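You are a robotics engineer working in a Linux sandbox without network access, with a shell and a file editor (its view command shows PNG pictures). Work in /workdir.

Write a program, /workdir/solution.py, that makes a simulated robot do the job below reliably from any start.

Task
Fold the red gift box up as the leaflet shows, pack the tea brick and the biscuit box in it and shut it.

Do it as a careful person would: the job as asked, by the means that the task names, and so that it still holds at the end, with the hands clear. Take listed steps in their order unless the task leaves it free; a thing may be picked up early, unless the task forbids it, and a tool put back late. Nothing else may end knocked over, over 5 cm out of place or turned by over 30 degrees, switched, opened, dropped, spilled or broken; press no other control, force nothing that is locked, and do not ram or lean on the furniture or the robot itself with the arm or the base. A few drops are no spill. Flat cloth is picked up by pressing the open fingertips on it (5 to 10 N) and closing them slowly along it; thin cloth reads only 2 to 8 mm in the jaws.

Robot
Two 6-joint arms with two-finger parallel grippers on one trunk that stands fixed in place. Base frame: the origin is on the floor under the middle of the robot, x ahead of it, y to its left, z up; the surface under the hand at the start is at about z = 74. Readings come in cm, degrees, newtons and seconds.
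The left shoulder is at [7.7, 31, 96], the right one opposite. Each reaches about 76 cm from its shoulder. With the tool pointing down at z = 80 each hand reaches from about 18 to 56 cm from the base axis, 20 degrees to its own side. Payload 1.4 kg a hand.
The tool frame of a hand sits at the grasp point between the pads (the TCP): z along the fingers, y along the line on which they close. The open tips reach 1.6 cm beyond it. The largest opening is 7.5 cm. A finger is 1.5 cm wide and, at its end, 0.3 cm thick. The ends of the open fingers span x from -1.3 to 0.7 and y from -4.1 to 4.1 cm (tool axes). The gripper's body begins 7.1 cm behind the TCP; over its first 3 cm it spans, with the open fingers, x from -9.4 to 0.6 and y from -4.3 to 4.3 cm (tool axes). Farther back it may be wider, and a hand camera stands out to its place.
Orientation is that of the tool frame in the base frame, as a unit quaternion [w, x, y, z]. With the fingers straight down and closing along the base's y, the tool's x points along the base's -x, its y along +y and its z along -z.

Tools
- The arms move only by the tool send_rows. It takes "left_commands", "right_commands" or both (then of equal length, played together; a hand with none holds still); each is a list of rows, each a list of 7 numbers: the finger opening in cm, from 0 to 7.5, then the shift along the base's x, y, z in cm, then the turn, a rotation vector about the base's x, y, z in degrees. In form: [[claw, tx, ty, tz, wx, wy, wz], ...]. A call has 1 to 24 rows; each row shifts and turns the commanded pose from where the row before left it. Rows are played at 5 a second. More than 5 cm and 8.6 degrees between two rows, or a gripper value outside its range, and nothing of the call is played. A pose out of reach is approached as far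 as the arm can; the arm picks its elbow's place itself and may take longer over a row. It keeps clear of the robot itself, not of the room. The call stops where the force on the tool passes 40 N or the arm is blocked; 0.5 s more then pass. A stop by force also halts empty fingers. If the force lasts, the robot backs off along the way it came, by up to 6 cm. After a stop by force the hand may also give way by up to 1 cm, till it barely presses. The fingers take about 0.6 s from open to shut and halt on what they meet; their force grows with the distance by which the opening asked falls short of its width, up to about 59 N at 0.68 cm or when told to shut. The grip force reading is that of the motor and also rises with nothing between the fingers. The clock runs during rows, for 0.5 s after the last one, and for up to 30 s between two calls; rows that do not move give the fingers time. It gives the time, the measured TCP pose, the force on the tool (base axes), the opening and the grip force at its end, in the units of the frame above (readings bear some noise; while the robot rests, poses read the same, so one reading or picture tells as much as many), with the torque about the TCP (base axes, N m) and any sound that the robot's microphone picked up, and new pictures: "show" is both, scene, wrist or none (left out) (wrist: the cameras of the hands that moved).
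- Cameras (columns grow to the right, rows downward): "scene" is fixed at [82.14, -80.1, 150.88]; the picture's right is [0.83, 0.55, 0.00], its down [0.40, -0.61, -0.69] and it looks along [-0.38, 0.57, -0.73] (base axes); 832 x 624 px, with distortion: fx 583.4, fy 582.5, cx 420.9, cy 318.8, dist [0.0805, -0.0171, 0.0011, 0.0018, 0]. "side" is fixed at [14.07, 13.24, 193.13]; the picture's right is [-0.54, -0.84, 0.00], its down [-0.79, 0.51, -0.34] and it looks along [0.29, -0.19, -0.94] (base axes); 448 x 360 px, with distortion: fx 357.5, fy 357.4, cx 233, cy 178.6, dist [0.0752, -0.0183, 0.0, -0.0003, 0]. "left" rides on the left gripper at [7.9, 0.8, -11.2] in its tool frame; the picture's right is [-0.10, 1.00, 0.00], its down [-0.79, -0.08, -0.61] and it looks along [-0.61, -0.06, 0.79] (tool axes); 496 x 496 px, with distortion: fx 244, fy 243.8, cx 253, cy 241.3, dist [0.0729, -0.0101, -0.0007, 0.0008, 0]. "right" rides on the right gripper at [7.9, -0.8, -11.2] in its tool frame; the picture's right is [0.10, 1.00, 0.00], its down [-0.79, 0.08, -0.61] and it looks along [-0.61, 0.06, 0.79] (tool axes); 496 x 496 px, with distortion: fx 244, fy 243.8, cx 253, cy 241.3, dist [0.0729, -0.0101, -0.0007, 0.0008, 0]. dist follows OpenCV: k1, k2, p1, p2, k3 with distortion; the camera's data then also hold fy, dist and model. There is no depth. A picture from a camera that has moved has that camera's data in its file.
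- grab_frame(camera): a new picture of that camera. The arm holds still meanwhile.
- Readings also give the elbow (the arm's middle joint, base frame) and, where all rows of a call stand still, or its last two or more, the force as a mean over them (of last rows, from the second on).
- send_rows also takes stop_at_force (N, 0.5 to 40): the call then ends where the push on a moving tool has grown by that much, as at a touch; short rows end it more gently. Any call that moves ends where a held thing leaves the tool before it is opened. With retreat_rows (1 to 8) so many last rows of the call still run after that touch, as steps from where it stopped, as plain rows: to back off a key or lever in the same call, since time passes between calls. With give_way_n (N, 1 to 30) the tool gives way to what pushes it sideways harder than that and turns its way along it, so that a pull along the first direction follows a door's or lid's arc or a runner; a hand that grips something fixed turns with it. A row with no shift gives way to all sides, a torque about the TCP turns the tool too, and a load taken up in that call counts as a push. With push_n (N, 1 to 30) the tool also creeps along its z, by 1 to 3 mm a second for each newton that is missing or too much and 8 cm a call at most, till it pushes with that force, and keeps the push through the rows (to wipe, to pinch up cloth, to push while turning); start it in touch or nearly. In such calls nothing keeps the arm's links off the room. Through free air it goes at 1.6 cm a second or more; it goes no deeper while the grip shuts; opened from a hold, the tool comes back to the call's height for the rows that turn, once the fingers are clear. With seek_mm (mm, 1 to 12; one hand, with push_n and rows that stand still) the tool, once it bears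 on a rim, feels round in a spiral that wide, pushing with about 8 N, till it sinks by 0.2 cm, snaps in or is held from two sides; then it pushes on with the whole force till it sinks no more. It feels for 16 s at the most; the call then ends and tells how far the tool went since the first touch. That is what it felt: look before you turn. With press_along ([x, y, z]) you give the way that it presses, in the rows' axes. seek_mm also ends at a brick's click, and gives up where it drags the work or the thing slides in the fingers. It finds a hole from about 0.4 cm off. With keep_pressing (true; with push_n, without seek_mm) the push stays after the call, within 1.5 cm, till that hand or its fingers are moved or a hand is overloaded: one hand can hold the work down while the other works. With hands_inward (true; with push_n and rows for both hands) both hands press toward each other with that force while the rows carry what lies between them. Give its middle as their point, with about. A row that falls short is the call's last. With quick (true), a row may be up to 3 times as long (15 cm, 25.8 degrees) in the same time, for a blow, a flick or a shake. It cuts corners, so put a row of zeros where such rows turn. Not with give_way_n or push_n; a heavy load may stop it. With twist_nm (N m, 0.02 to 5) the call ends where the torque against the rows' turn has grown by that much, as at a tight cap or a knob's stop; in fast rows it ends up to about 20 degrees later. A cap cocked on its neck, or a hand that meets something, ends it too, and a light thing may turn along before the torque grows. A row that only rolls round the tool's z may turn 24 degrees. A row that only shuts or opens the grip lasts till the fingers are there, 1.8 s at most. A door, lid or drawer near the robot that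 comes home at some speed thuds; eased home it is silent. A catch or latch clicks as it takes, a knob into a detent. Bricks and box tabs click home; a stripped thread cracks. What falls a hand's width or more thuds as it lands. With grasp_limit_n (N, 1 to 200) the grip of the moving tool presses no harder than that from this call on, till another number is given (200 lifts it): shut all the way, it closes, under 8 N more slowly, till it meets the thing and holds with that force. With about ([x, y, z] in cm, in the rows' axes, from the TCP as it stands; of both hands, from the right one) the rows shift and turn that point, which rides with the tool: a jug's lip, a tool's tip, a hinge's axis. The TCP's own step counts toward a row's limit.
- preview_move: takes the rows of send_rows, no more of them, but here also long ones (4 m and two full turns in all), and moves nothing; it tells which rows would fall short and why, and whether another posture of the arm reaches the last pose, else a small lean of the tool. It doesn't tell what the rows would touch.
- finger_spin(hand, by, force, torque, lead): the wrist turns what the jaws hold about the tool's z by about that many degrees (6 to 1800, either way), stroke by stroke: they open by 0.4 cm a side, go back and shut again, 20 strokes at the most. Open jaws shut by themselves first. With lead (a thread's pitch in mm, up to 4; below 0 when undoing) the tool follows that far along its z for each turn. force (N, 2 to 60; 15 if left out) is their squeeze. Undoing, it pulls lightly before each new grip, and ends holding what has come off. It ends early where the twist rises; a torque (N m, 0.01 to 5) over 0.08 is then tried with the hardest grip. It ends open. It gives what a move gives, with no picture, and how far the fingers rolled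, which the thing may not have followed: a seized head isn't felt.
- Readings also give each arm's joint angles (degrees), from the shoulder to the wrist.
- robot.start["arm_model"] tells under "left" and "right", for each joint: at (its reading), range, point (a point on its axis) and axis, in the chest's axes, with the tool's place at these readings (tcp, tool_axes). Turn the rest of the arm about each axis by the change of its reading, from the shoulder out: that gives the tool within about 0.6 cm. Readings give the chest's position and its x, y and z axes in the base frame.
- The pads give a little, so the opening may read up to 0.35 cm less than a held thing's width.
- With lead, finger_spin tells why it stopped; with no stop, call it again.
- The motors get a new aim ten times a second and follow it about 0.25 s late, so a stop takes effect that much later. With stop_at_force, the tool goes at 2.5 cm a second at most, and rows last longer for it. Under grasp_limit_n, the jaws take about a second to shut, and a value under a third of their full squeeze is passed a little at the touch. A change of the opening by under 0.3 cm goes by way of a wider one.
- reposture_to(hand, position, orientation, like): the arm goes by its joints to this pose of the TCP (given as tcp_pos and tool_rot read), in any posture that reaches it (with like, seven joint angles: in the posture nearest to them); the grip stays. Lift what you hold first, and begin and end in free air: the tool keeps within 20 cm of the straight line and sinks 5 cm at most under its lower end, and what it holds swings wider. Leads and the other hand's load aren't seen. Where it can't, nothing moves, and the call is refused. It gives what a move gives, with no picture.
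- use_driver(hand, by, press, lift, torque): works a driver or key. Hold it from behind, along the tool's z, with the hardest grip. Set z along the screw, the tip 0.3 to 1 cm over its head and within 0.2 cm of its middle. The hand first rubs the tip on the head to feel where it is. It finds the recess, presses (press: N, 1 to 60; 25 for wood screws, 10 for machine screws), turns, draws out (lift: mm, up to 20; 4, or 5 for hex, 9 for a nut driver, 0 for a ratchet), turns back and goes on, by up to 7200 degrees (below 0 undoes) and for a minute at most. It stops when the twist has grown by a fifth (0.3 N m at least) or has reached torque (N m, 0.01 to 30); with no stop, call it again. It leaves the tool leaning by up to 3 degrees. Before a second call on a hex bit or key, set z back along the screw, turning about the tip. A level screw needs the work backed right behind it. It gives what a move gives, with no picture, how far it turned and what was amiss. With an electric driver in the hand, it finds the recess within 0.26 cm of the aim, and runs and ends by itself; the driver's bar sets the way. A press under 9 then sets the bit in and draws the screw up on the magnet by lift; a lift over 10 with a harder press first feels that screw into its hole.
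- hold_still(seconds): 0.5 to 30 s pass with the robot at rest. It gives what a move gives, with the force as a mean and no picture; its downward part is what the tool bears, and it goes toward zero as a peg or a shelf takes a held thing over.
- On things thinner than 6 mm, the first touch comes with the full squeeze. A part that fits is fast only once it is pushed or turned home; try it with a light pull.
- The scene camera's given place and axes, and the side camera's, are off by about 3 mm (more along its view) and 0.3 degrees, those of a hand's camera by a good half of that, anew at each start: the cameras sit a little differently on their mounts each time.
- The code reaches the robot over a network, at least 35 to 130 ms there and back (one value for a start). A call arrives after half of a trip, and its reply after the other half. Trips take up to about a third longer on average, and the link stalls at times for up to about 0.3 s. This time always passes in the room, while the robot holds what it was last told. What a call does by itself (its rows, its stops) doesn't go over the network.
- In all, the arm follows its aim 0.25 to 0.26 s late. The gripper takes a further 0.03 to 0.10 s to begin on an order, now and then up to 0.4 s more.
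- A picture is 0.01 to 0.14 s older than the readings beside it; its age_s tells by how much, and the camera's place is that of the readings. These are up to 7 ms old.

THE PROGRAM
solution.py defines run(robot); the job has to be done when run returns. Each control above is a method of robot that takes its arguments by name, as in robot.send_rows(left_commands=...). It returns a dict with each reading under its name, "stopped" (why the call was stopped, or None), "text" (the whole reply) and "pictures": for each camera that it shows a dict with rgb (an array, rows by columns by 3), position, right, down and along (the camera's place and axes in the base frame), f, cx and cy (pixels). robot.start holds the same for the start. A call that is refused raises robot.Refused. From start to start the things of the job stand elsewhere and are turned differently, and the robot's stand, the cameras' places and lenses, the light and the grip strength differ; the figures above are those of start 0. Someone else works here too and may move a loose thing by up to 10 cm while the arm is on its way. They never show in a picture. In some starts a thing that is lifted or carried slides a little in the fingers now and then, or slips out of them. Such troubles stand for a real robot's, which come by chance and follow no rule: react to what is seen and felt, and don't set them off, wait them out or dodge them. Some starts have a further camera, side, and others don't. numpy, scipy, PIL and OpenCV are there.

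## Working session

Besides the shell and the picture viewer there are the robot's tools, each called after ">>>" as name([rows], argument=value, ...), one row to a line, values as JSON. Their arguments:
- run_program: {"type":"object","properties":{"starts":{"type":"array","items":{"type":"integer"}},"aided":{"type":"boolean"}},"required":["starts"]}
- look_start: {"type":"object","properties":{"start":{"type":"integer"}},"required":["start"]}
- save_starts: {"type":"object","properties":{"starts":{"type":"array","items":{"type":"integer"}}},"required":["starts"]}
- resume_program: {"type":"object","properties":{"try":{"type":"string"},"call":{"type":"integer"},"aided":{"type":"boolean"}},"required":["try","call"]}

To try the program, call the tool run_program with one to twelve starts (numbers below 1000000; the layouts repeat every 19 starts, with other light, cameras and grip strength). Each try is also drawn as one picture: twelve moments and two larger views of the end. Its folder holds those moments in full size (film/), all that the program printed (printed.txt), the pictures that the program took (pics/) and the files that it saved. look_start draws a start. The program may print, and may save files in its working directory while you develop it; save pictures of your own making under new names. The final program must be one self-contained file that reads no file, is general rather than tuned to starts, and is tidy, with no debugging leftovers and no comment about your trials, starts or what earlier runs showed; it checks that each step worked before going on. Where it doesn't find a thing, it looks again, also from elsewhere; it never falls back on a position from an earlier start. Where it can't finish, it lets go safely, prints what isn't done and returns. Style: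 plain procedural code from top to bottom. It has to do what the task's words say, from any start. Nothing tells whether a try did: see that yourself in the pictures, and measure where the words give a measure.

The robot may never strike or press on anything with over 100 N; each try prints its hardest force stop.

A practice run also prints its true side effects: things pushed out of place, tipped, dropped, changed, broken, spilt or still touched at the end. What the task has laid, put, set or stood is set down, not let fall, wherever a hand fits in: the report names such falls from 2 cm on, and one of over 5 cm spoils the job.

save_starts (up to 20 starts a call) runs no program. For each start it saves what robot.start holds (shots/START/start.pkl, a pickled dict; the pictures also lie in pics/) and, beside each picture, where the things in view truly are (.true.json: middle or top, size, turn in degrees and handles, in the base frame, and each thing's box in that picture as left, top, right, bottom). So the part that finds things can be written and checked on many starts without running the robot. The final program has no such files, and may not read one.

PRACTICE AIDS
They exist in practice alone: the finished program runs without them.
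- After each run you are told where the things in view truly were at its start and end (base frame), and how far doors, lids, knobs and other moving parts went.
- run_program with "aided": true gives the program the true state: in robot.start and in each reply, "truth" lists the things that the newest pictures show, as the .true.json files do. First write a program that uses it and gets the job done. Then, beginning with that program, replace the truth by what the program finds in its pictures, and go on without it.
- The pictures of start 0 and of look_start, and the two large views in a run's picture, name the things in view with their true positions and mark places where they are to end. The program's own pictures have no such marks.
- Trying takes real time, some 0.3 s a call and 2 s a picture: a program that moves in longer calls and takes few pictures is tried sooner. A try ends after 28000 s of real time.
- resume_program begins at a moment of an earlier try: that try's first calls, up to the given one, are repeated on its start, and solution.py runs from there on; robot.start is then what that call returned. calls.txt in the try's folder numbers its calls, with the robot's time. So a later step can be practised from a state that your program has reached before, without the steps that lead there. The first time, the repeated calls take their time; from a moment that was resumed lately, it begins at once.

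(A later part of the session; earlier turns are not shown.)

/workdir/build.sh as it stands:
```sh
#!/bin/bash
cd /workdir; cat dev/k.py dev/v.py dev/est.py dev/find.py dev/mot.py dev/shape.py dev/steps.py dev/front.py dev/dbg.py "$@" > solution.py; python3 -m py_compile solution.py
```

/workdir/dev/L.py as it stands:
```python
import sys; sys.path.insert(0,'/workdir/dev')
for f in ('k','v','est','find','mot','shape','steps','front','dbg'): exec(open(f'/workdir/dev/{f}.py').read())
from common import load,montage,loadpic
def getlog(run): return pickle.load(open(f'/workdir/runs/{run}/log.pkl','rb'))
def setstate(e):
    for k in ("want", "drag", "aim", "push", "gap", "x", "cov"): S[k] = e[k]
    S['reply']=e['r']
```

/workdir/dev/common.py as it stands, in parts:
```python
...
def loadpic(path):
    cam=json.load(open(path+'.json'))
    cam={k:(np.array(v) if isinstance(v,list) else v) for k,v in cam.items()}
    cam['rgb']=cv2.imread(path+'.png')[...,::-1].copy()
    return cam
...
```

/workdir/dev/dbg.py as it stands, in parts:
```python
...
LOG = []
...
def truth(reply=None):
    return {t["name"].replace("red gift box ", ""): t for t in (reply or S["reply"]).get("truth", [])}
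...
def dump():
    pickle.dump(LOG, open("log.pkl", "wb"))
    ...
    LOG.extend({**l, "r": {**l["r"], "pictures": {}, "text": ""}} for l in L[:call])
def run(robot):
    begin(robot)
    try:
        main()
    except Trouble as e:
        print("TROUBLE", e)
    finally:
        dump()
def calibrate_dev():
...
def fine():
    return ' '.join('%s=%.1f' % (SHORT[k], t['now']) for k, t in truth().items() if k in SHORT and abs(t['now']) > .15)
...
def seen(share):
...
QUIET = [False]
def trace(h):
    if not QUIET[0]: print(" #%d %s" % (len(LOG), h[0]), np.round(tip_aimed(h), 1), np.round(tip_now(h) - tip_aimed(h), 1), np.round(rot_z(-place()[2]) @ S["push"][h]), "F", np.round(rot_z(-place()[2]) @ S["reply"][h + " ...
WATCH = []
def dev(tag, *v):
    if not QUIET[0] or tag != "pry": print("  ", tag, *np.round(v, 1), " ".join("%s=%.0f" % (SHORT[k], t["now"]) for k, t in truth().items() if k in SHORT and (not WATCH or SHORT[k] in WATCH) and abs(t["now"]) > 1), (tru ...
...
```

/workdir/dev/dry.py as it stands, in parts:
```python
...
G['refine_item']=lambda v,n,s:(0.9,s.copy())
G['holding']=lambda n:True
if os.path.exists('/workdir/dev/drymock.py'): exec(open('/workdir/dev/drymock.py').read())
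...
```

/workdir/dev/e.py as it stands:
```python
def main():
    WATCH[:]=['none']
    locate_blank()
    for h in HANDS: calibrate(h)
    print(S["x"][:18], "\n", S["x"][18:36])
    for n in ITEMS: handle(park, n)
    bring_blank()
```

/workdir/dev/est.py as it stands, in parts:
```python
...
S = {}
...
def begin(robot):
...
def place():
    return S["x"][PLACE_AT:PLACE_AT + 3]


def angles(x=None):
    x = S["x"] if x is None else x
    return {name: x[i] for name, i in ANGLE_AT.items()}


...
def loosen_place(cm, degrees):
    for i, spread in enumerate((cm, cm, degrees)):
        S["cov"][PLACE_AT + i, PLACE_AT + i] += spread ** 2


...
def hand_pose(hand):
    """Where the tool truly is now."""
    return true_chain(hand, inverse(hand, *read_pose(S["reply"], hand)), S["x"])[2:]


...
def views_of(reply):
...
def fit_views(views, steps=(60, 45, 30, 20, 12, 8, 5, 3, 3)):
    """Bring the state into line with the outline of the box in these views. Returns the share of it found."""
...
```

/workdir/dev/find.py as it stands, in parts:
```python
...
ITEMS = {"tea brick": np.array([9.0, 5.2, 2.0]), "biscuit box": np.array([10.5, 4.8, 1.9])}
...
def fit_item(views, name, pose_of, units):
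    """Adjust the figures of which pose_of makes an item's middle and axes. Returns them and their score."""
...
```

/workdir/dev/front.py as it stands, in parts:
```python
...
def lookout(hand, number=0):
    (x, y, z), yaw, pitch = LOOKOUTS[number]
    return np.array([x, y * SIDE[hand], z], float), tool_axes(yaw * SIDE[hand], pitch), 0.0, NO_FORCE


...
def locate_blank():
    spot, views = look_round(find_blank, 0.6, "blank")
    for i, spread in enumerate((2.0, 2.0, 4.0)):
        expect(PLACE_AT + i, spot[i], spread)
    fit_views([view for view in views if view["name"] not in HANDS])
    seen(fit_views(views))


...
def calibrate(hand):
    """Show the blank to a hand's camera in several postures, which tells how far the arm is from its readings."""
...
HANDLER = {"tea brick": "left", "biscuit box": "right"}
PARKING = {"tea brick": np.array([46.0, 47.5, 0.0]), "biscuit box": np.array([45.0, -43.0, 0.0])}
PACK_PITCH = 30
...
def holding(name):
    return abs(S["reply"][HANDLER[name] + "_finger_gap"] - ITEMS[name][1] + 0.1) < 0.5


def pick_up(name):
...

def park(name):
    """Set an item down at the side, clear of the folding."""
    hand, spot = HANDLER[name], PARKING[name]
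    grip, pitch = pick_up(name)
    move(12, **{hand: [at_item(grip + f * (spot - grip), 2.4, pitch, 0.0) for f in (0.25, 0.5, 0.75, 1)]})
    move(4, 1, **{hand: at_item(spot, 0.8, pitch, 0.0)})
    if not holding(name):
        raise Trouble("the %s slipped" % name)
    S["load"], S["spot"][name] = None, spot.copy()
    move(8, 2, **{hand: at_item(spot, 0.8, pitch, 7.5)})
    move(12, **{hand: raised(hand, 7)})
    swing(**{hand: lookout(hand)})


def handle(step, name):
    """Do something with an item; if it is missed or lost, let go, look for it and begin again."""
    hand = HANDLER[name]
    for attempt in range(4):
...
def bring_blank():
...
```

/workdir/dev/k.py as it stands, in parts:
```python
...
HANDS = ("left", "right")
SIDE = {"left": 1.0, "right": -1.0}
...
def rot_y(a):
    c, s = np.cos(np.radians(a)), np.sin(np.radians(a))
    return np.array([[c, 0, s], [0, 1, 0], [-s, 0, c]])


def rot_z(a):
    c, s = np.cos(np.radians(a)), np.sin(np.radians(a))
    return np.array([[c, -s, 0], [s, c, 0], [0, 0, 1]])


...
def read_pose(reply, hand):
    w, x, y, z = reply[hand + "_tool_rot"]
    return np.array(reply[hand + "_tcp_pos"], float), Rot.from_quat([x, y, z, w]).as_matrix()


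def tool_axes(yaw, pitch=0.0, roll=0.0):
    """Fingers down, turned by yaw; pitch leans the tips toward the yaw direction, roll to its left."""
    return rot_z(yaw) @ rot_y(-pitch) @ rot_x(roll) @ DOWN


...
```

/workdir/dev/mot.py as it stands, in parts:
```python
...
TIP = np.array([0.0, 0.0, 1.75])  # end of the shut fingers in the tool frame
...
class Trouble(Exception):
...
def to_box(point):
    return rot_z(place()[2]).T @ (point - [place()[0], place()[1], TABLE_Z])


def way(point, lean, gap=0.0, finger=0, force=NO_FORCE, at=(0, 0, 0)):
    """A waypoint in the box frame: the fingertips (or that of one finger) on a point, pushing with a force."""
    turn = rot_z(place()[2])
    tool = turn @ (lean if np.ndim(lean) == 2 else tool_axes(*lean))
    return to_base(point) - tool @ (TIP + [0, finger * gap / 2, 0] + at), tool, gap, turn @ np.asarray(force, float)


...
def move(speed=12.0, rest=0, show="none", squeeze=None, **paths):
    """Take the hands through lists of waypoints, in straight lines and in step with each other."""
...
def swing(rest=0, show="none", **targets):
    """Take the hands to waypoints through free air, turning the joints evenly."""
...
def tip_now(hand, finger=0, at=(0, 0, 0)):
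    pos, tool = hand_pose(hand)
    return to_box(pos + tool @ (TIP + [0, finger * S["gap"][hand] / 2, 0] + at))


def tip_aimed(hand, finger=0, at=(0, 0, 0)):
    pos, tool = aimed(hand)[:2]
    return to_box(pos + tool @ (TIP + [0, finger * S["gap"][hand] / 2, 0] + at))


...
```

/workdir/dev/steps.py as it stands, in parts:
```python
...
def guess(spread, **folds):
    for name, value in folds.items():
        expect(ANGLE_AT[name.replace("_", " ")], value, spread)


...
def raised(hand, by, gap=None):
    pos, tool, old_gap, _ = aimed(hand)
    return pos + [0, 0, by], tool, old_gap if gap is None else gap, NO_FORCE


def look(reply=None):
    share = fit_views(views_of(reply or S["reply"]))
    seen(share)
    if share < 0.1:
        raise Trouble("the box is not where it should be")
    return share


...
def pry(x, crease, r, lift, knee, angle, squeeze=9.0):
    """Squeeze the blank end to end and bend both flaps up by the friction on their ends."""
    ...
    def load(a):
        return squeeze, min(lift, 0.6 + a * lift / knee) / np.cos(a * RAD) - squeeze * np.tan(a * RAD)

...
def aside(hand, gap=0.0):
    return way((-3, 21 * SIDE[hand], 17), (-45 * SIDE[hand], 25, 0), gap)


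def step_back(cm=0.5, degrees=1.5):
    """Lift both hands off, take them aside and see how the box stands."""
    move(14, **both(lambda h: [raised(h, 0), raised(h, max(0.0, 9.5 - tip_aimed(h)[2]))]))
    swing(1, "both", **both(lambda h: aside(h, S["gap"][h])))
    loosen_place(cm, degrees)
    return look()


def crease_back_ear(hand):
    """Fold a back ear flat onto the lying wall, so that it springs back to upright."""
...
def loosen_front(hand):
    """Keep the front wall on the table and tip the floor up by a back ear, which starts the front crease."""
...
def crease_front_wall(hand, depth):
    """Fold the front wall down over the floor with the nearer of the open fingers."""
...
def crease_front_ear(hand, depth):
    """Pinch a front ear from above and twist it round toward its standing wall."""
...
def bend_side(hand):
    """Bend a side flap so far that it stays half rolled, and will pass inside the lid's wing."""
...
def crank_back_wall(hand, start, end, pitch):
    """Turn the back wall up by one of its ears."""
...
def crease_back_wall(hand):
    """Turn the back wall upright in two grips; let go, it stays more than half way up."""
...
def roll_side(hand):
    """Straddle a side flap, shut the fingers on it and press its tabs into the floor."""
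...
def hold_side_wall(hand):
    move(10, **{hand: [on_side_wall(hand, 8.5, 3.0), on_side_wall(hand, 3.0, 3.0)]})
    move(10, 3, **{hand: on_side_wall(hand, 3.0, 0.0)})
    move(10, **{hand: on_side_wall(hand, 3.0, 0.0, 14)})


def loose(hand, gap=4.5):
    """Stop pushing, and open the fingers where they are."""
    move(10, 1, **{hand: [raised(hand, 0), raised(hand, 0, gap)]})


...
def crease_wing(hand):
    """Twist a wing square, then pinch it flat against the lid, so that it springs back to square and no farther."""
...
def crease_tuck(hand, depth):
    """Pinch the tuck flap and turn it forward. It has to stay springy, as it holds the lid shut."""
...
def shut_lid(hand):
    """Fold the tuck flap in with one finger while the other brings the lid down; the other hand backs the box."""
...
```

View /tmp/m.png

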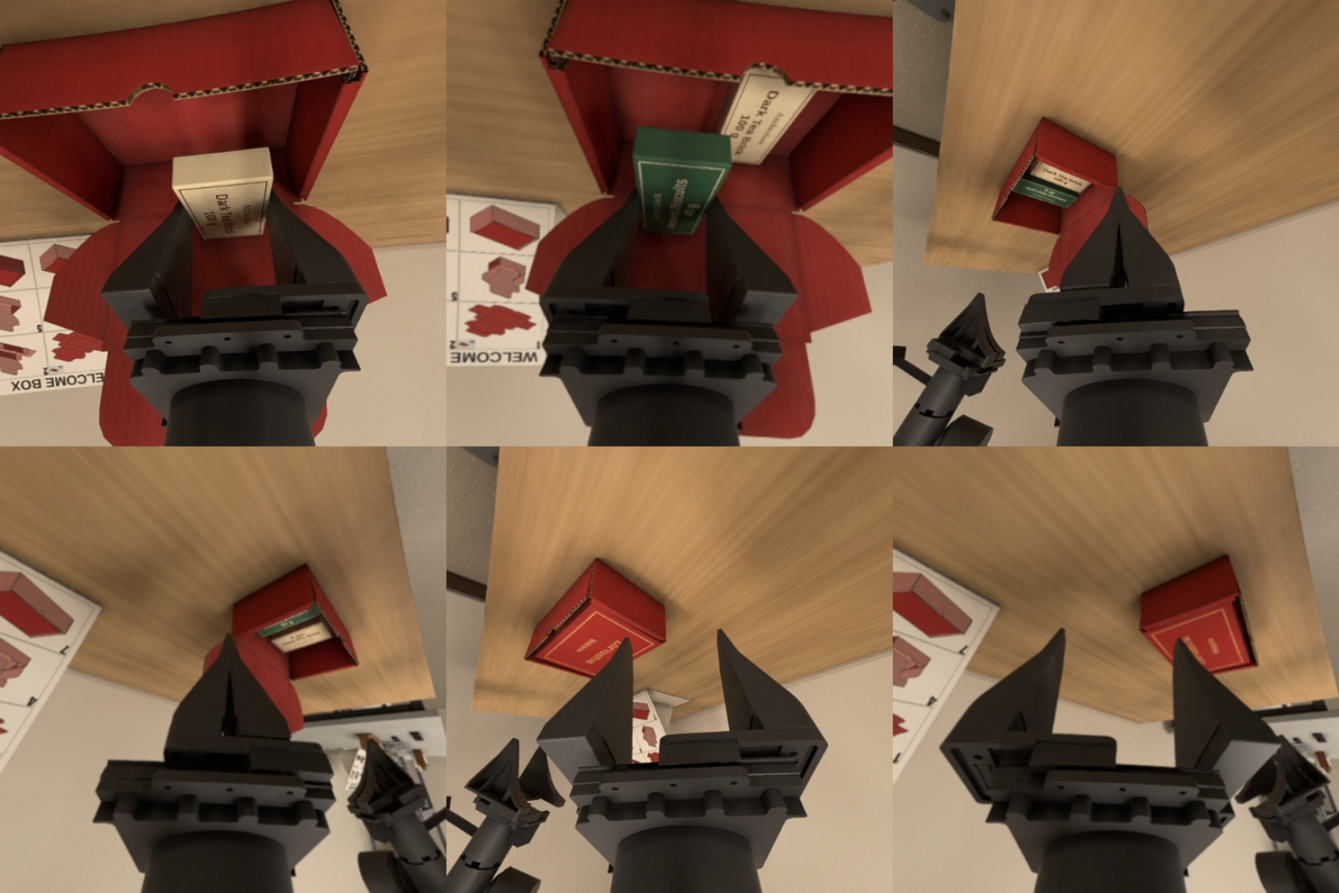

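```bash
cd /workdir; cat > dev/pack.py <<'E'


# ---------------------------------------------------------------- packing
PACKED = {"tea brick": (0.4, 3.0), "biscuit box": (0.4, -3.4)}  # side by side, end on to the back wall


def lie_in_hand(name, views):
    """How far the held item's middle lies ahead of the fingertips and above them."""
    pos, tool = hand_pose(HANDLER[name])
    level = tool @ tool_axes(0, PACK_PITCH).T

    def held(figures):
        return pos + tool @ TIP + level @ figures[:3], level @ rot_y(figures[3])

    figures, score = fit_item(views, name, held, np.array([1.0, 0.2, 0.5, 5.0]))
    dev("in hand", *figures, score * 100)
    return figures[:3] if score > 0.4 else np.zeros(3)


def pack(name):
    """Lower an item between the walls and set it on the floor of the box."""
    hand, middle = HANDLER[name], np.array(PACKED[name])

    def over(z, gap=0.0, force=0.0):
        return way((*middle, z), (0, PACK_PITCH, 0), gap, force=(0, 0, -force))

    grip, pitch = pick_up(name)
    while pitch != PACK_PITCH:
        set_aside(name, grip, pitch)
        grip, pitch = pick_up(name)
    beside = [way((-4, y * SIDE[hand], z), (0, PACK_PITCH, 0)) for y, z in ((21, 2.6), (19, 10), (8, 10))]
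    move(12, **{hand: beside})
    views = views_of(move(10, 1, "wrist", **{hand: over(10)}))
    loosen_place(0.3, 1.0)
    seen(fit_views(views))
    offset = lie_in_hand(name, views)
    middle[0] -= offset[0]
    for _ in range(3):
        move(6, 1, **{hand: over(8.6)})
        middle -= 0.7 * (tip_now(hand) - tip_aimed(hand))[:2] * (1, 0)
        move(4, **{hand: over(5.0 - offset[2])})
        trace(hand)
        if tip_now(hand)[2] < 6.0 - offset[2]:
            break
        middle[0] += 0.5
    move(6, **{hand: over(2.2 - offset[2])})
    move(2, 1, **{hand: over(1.2 - offset[2], force=2)})
    trace(hand)
    if not holding(name) or tip_now(hand)[2] > 2.0 - offset[2]:
        raise Trouble("the %s did not reach the floor of the box" % name)
    S["load"] = None
    move(6, 1, **{hand: over(1.2 - offset[2], ITEMS[name][1] + 0.9)})
    move(10, **{hand: over(9.5, ITEMS[name][1] + 0.9)})
    swing(1, "both", **{hand: aside(hand)})
    loosen_place(0.7, 2.0)
    look()
    item_at(name)
E
python3 - <<'E'
s=open('/workdir/dev/front.py').read()
s=s.replace('''def park(name):
    """Set an item down at the side, clear of the folding."""
    hand, spot = HANDLER[name], PARKING[name]
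    grip, pitch = pick_up(name)
''','''def set_aside(name, grip, pitch):
    """Set the held item down at the side, clear of the folding."""
    hand, spot = HANDLER[name], PARKING[name]
''')
s=s.replace('''    move(12, **{hand: raised(hand, 7)})
    swing(**{hand: lookout(hand)})
''','''    move(12, **{hand: raised(hand, 7)})


def park(name):
    set_aside(name, *pick_up(name))
    swing(**{HANDLER[name]: lookout(HANDLER[name])})
''')
open('/workdir/dev/front.py','w').write(s)
s=open('/workdir/dev/dbg.py').read()
s=s.replace('''def run(robot):
    begin(robot)
    try:
        main()
    except Trouble as e:
        print("TROUBLE", e)
    finally:
        dump()''','''import builtins
OUT = open("log.txt", "w") if "DRY" not in globals() and __name__ not in ("sol", "__main__") else None
def print(*a, **k):
    builtins.print(*a, **k, file=OUT, flush=True)
def run(robot):
    begin(robot)
    try:
        main()
    except Trouble as e:
        print("TROUBLE", e); builtins.print("TROUBLE #%d" % len(LOG), e)
    finally:
        dump()''')
s+='''def item_at(name):
    t = truth().get(name)
    print(name, t and (to_box(np.array(t["centre"])), t["yaw"], t.get("tilt")))
def step(tag):
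    print("==", tag, "#%d t=%.0f" % (len(LOG), S["reply"]["time_s"]))
'''
open('/workdir/dev/dbg.py','w').write(s)
E
sed -i 's#dev/front.py dev/dbg.py#dev/front.py dev/pack.py dev/dbg.py#' build.sh; sed -i "s/'front','dbg'/'front','pack','dbg'/" dev/L.py
cat > /tmp/h1.py <<'E'
exec(open('/workdir/dev/L.py').read())
class R: pass
r=R(); r.start=load(11); begin(r)
L=getlog('058_start11')
for n,h,name in ((282,'left','tea brick'),(293,'right','biscuit box')):
    e=[l for l in L if name in truth(l['r']) and abs(l['t']-float(open('/workdir/runs/058_start11/calls.txt').read().split('\n')[n-1].split()[1]))<.3][0]; setstate(e)
    S['reply']=dict(e['r'],pictures={h:loadpic(f'/workdir/runs/058_start11/pics/{n}_{h}')})
    V=views_of(S['reply']); p0=place().copy(); loosen_place(.3,1); print(fit_views(V),place()-p0)
    o=lie_in_hand(name,V); T=truth(); print('est',tip_now(h)+o,'true rel box',rot_z(-T['red gift box']['yaw']-90)@(np.array(T[name]['centre'])-[*T['red gift box']['centre'][:2],74]))
E
python3 /tmp/h1.py
```

```text
0.36036036036036034 [0.46 0.07 0.37]
   in hand -1.0 -0.1 0.1 6.6 1.0 Rw=172 LFe=90 F=89 Li=86 Lt=93 Lo=90 lid=4 Rt=83 LBe=90 RBe=90 Ri=96 
est [-6.56  4.92  3.7 ] true rel box [0.6 3.1 1.3]
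0.417910447761194 [-0.53 -0.11  0.01]
   in hand 0.8 0.2 0.2 2.8 10.5 LFe=90 F=89 Li=86 Lt=94 Lo=90 Rw=98 LBe=90 Lw=98 B=85 RFe=90 
est [ 8.3  -3.29 20.2 ] true rel box [ 0.56 -3.59  1.3 ]
```

```bash
cd /workdir; cat >> dev/L.py <<'E'
class R_: pass
def start_state(st):
    r=R_(); r.start=load(st%19); begin(r)
def entry_for(L,run,n):
    """log entry of picture number n, with its pictures put back"""
    import glob,os
    pics={os.path.basename(f)[4:-4]:loadpic(f[:-4]) for f in glob.glob(f'/workdir/runs/{run}/pics/{n:03d}_*.png')}
    h=next(k for k in pics if k in HANDS)
    def d(l):
        p,t=read_pose(l['r'],h); return np.linalg.norm(p+t@[7.9,.8*SIDE[h],-11.2]-pics[h]['position'])
    c=[i for i,l in enumerate(L) if d(l)<0.12]; i=min(c,key=lambda i:abs(i+1-n))
    return i,dict(L[i],r=dict(L[i]['r'],pictures=pics))
E
cat > /tmp/h1.py <<'E'
exec(open('/workdir/dev/L.py').read())
start_state(11); L=getlog('058_start11')
for n,h,name in ((282,'left','tea brick'),(293,'right','biscuit box')):
    i,e=entry_for(L,'058_start11',n); setstate(e); print(i)
    V=[v for v in views_of(S['reply']) if v['name']==h]; p0=place().copy(); loosen_place(.3,1); print(fit_views(V),place()-p0)
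    o=lie_in_hand(name,V); T=truth(); print('est',tip_now(h)+o,'true rel box',rot_z(-T['red gift box']['yaw']-90)@(np.array(T[name]['centre'])-[*T['red gift box']['centre'][:2],74]))
E
python3 /tmp/h1.py
```

```text
234
0.7688172043010753 [ 0.06 -0.05  0.13]
   in hand 0.5 -0.0 -0.6 15.3 70.4 Lt=93 F=87 Li=86 Lo=90 LFe=90 B=87 LBe=90 Rt=82 Ri=97 
est [0.27 2.92 8.24] true rel box [0.35 2.91 9.3 ]
245
0.5649717514124294 [-0.13 -0.14  0.05]
   in hand 0.7 0.0 -0.2 -0.3 79.7 Rt=82 Ri=97 Ro=90 F=87 RFe=90 RBe=90 B=87 Lt=93 Li=86 
est [ 0.89 -3.35  8.97] true rel box [ 0.56 -3.39  9.3 ]
```

```bash
cd /workdir; sed -i 's/np.array(\[1.0, 0.2, 0.5, 5.0\])/np.array([1.0, 0.1, 0.07, 0.6])/; s/return pos + tool @ TIP + level @ figures\[:3\], /return pos + tool @ TIP + level @ (figures[:3] + (0, 0, 0.15)), /' dev/pack.py; python3 /tmp/h1.py
```

```text
234
0.7688172043010753 [ 0.06 -0.05  0.13]
   in hand 0.7 -0.0 0.2 0.0 66.0 Lt=93 F=87 Li=86 Lo=90 LFe=90 B=87 LBe=90 Rt=82 Ri=97 
est [0.47 2.92 9.05] true rel box [0.35 2.91 9.3 ]
245
0.5649717514124294 [-0.13 -0.14  0.05]
   in hand 0.6 0.0 -0.2 0.2 74.4 Rt=82 Ri=97 Ro=90 F=87 RFe=90 RBe=90 B=87 Lt=93 Li=86 
est [ 0.75 -3.32  8.93] true rel box [ 0.56 -3.39  9.3 ]
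```

```bash
cd /workdir; sed -i 's/PACKED = {"tea brick": (0.4, 3.0), "biscuit box": (0.4, -3.4)}/PACKED = {"tea brick": (0.3, 3.0), "biscuit box": (0.2, -3.4)}/; s/    return figures\[:3\] if score > 0.4 else np.zeros(3)/    return figures[:3] if score > 0.4 else np.array([0.4, 0, 0])/' dev/pack.py
cat > dev/e.py <<'E'
def main():
    WATCH[:]=[]; QUIET[0]=False
    locate_blank()
    for h in HANDS: calibrate(h)
    for n in ITEMS: handle(park, n)
    bring_blank()
    step('pry sides')
    pry(0,16.7,6.65,3.3,40,46)
    guess(8,left_top=15,right_top=15); guess(3,left_inner=0,right_inner=0,left_outer=0,right_outer=0); look()
    bring_blank()
    step('pry ears')
    pry(8.3,9.5,5.47,2,20,34)
    guess(5,left_back_ear=15,right_back_ear=15); look()
    for h in HANDS:
        step('back ear '+h); crease_back_ear(h)
    step('loosen'); loosen_front('left')
    step('front'); crease_front_wall('left',152)
    for h in HANDS:
        step('front ear '+h); crease_front_ear(h,152)
    step('back wall'); crease_back_wall('left')
    step('bend'); bend_side('right')
    b=angles()['back']
    c=crank_back_wall('left',b,89,b-42)
    move(8,1,'both',left=c(89,2)); loosen_place(.7,2); look()
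    step('roll right'); WATCH[:]=['B','Ro','Rt','Ri']
    roll_side('right'); hold_side_wall('right')
    loose('left',4); move(10,left=way((-1,9.5,10),(0,40,0),4)); swing(1,'both',left=aside('left')); loosen_place(.4,1); guess(2,back=87); look()
    step('roll left'); WATCH[:]=['B','Lo','Lt','Li']
    roll_side('left'); loose('right'); guess(3,back=85); step_back()
    WATCH[:]=['F','B']
    for n in ITEMS:
        step('pack '+n); handle(pack, n)
    WATCH[:]=['F','B','lid','tuck','Lw','Rw']
    for h in HANDS:
        step('wing '+h); crease_wing(h)
    step('tuck'); crease_tuck('right',100)
    step('lid'); shut_lid('left')
    builtins.print(fine())
E
./build.sh dev/e.py; python3 dev/dry.py 11 | cut -c1-200
```

```text
   ends 8.3 15.0 8.0 7.0  
TROUBLE a pose lies out of the left arm's reach [11. 73. 36. 87. 87. 11.]
TROUBLE #160 a pose lies out of the left arm's reach [11. 73. 36. 87. 87. 11.]
dry calls 154 time 326
CARD 0.4 right grip right front ear 88 of 3 | move(1.5, **{hand: way((*point, 0.5), lean, force=(0, 0, -3))})
CARD 0.4 right grip right front ear 88 of 2 | move(8, **{hand: way((*point, 0.5), lean, force=(0, 0, -force))})
BEAM 2.8 left grip 4 of 5 | move(8, **{hand: behind(start - 12, r=7.3)})
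```

```bash
cd /workdir; sed -i 's/    beside = \[way((-4, y \* SIDE\[hand\], z), (0, PACK_PITCH, 0)) for y, z in ((21, 2.6), (19, 10), (8, 10))\]/    beside = [way((x, y * SIDE[hand], z), (0, PACK_PITCH, 0)) for x, y, z in ((0, 25, 2.6), (-3.5, 20, 10), (-3.5, 8, 10))]/' dev/pack.py; sed -i "s/^G\['holding'\]=lambda n:True/G['holding']=lambda n:True; G['lie_in_hand']=lambda n,v:np.array([.4,0,0])/" dev/dry.py; ./build.sh dev/e.py; CAL=1 SEED=2 python3 dev/dry.py 2 | cut -c1-150
```

```text
dry calls 313 time 664
CARD 0.4 right grip right front ear 88 of 3 | move(1.5, **{hand: way((*point, 0.5), lean, force=(0, 0, -3))})
CARD 0.4 right grip right front ear 88 of 2 | move(8, **{hand: way((*point, 0.5), lean, force=(0, 0, -force))})
CARD 0.4 right grip right front ear 88 of 7 | move(14, **both(lambda h: [raised(h, 0), raised(h, max(0.0, 9.5 - tip_
BEAM 2.0 left grip 4 of 5 | move(8, **{hand: behind(start - 12, r=7.3)})
BEAM 2.8 left grip 0 of 2 | move(speed, **{hand: (*waypoint[:3], waypoint[3] + extra)})
```

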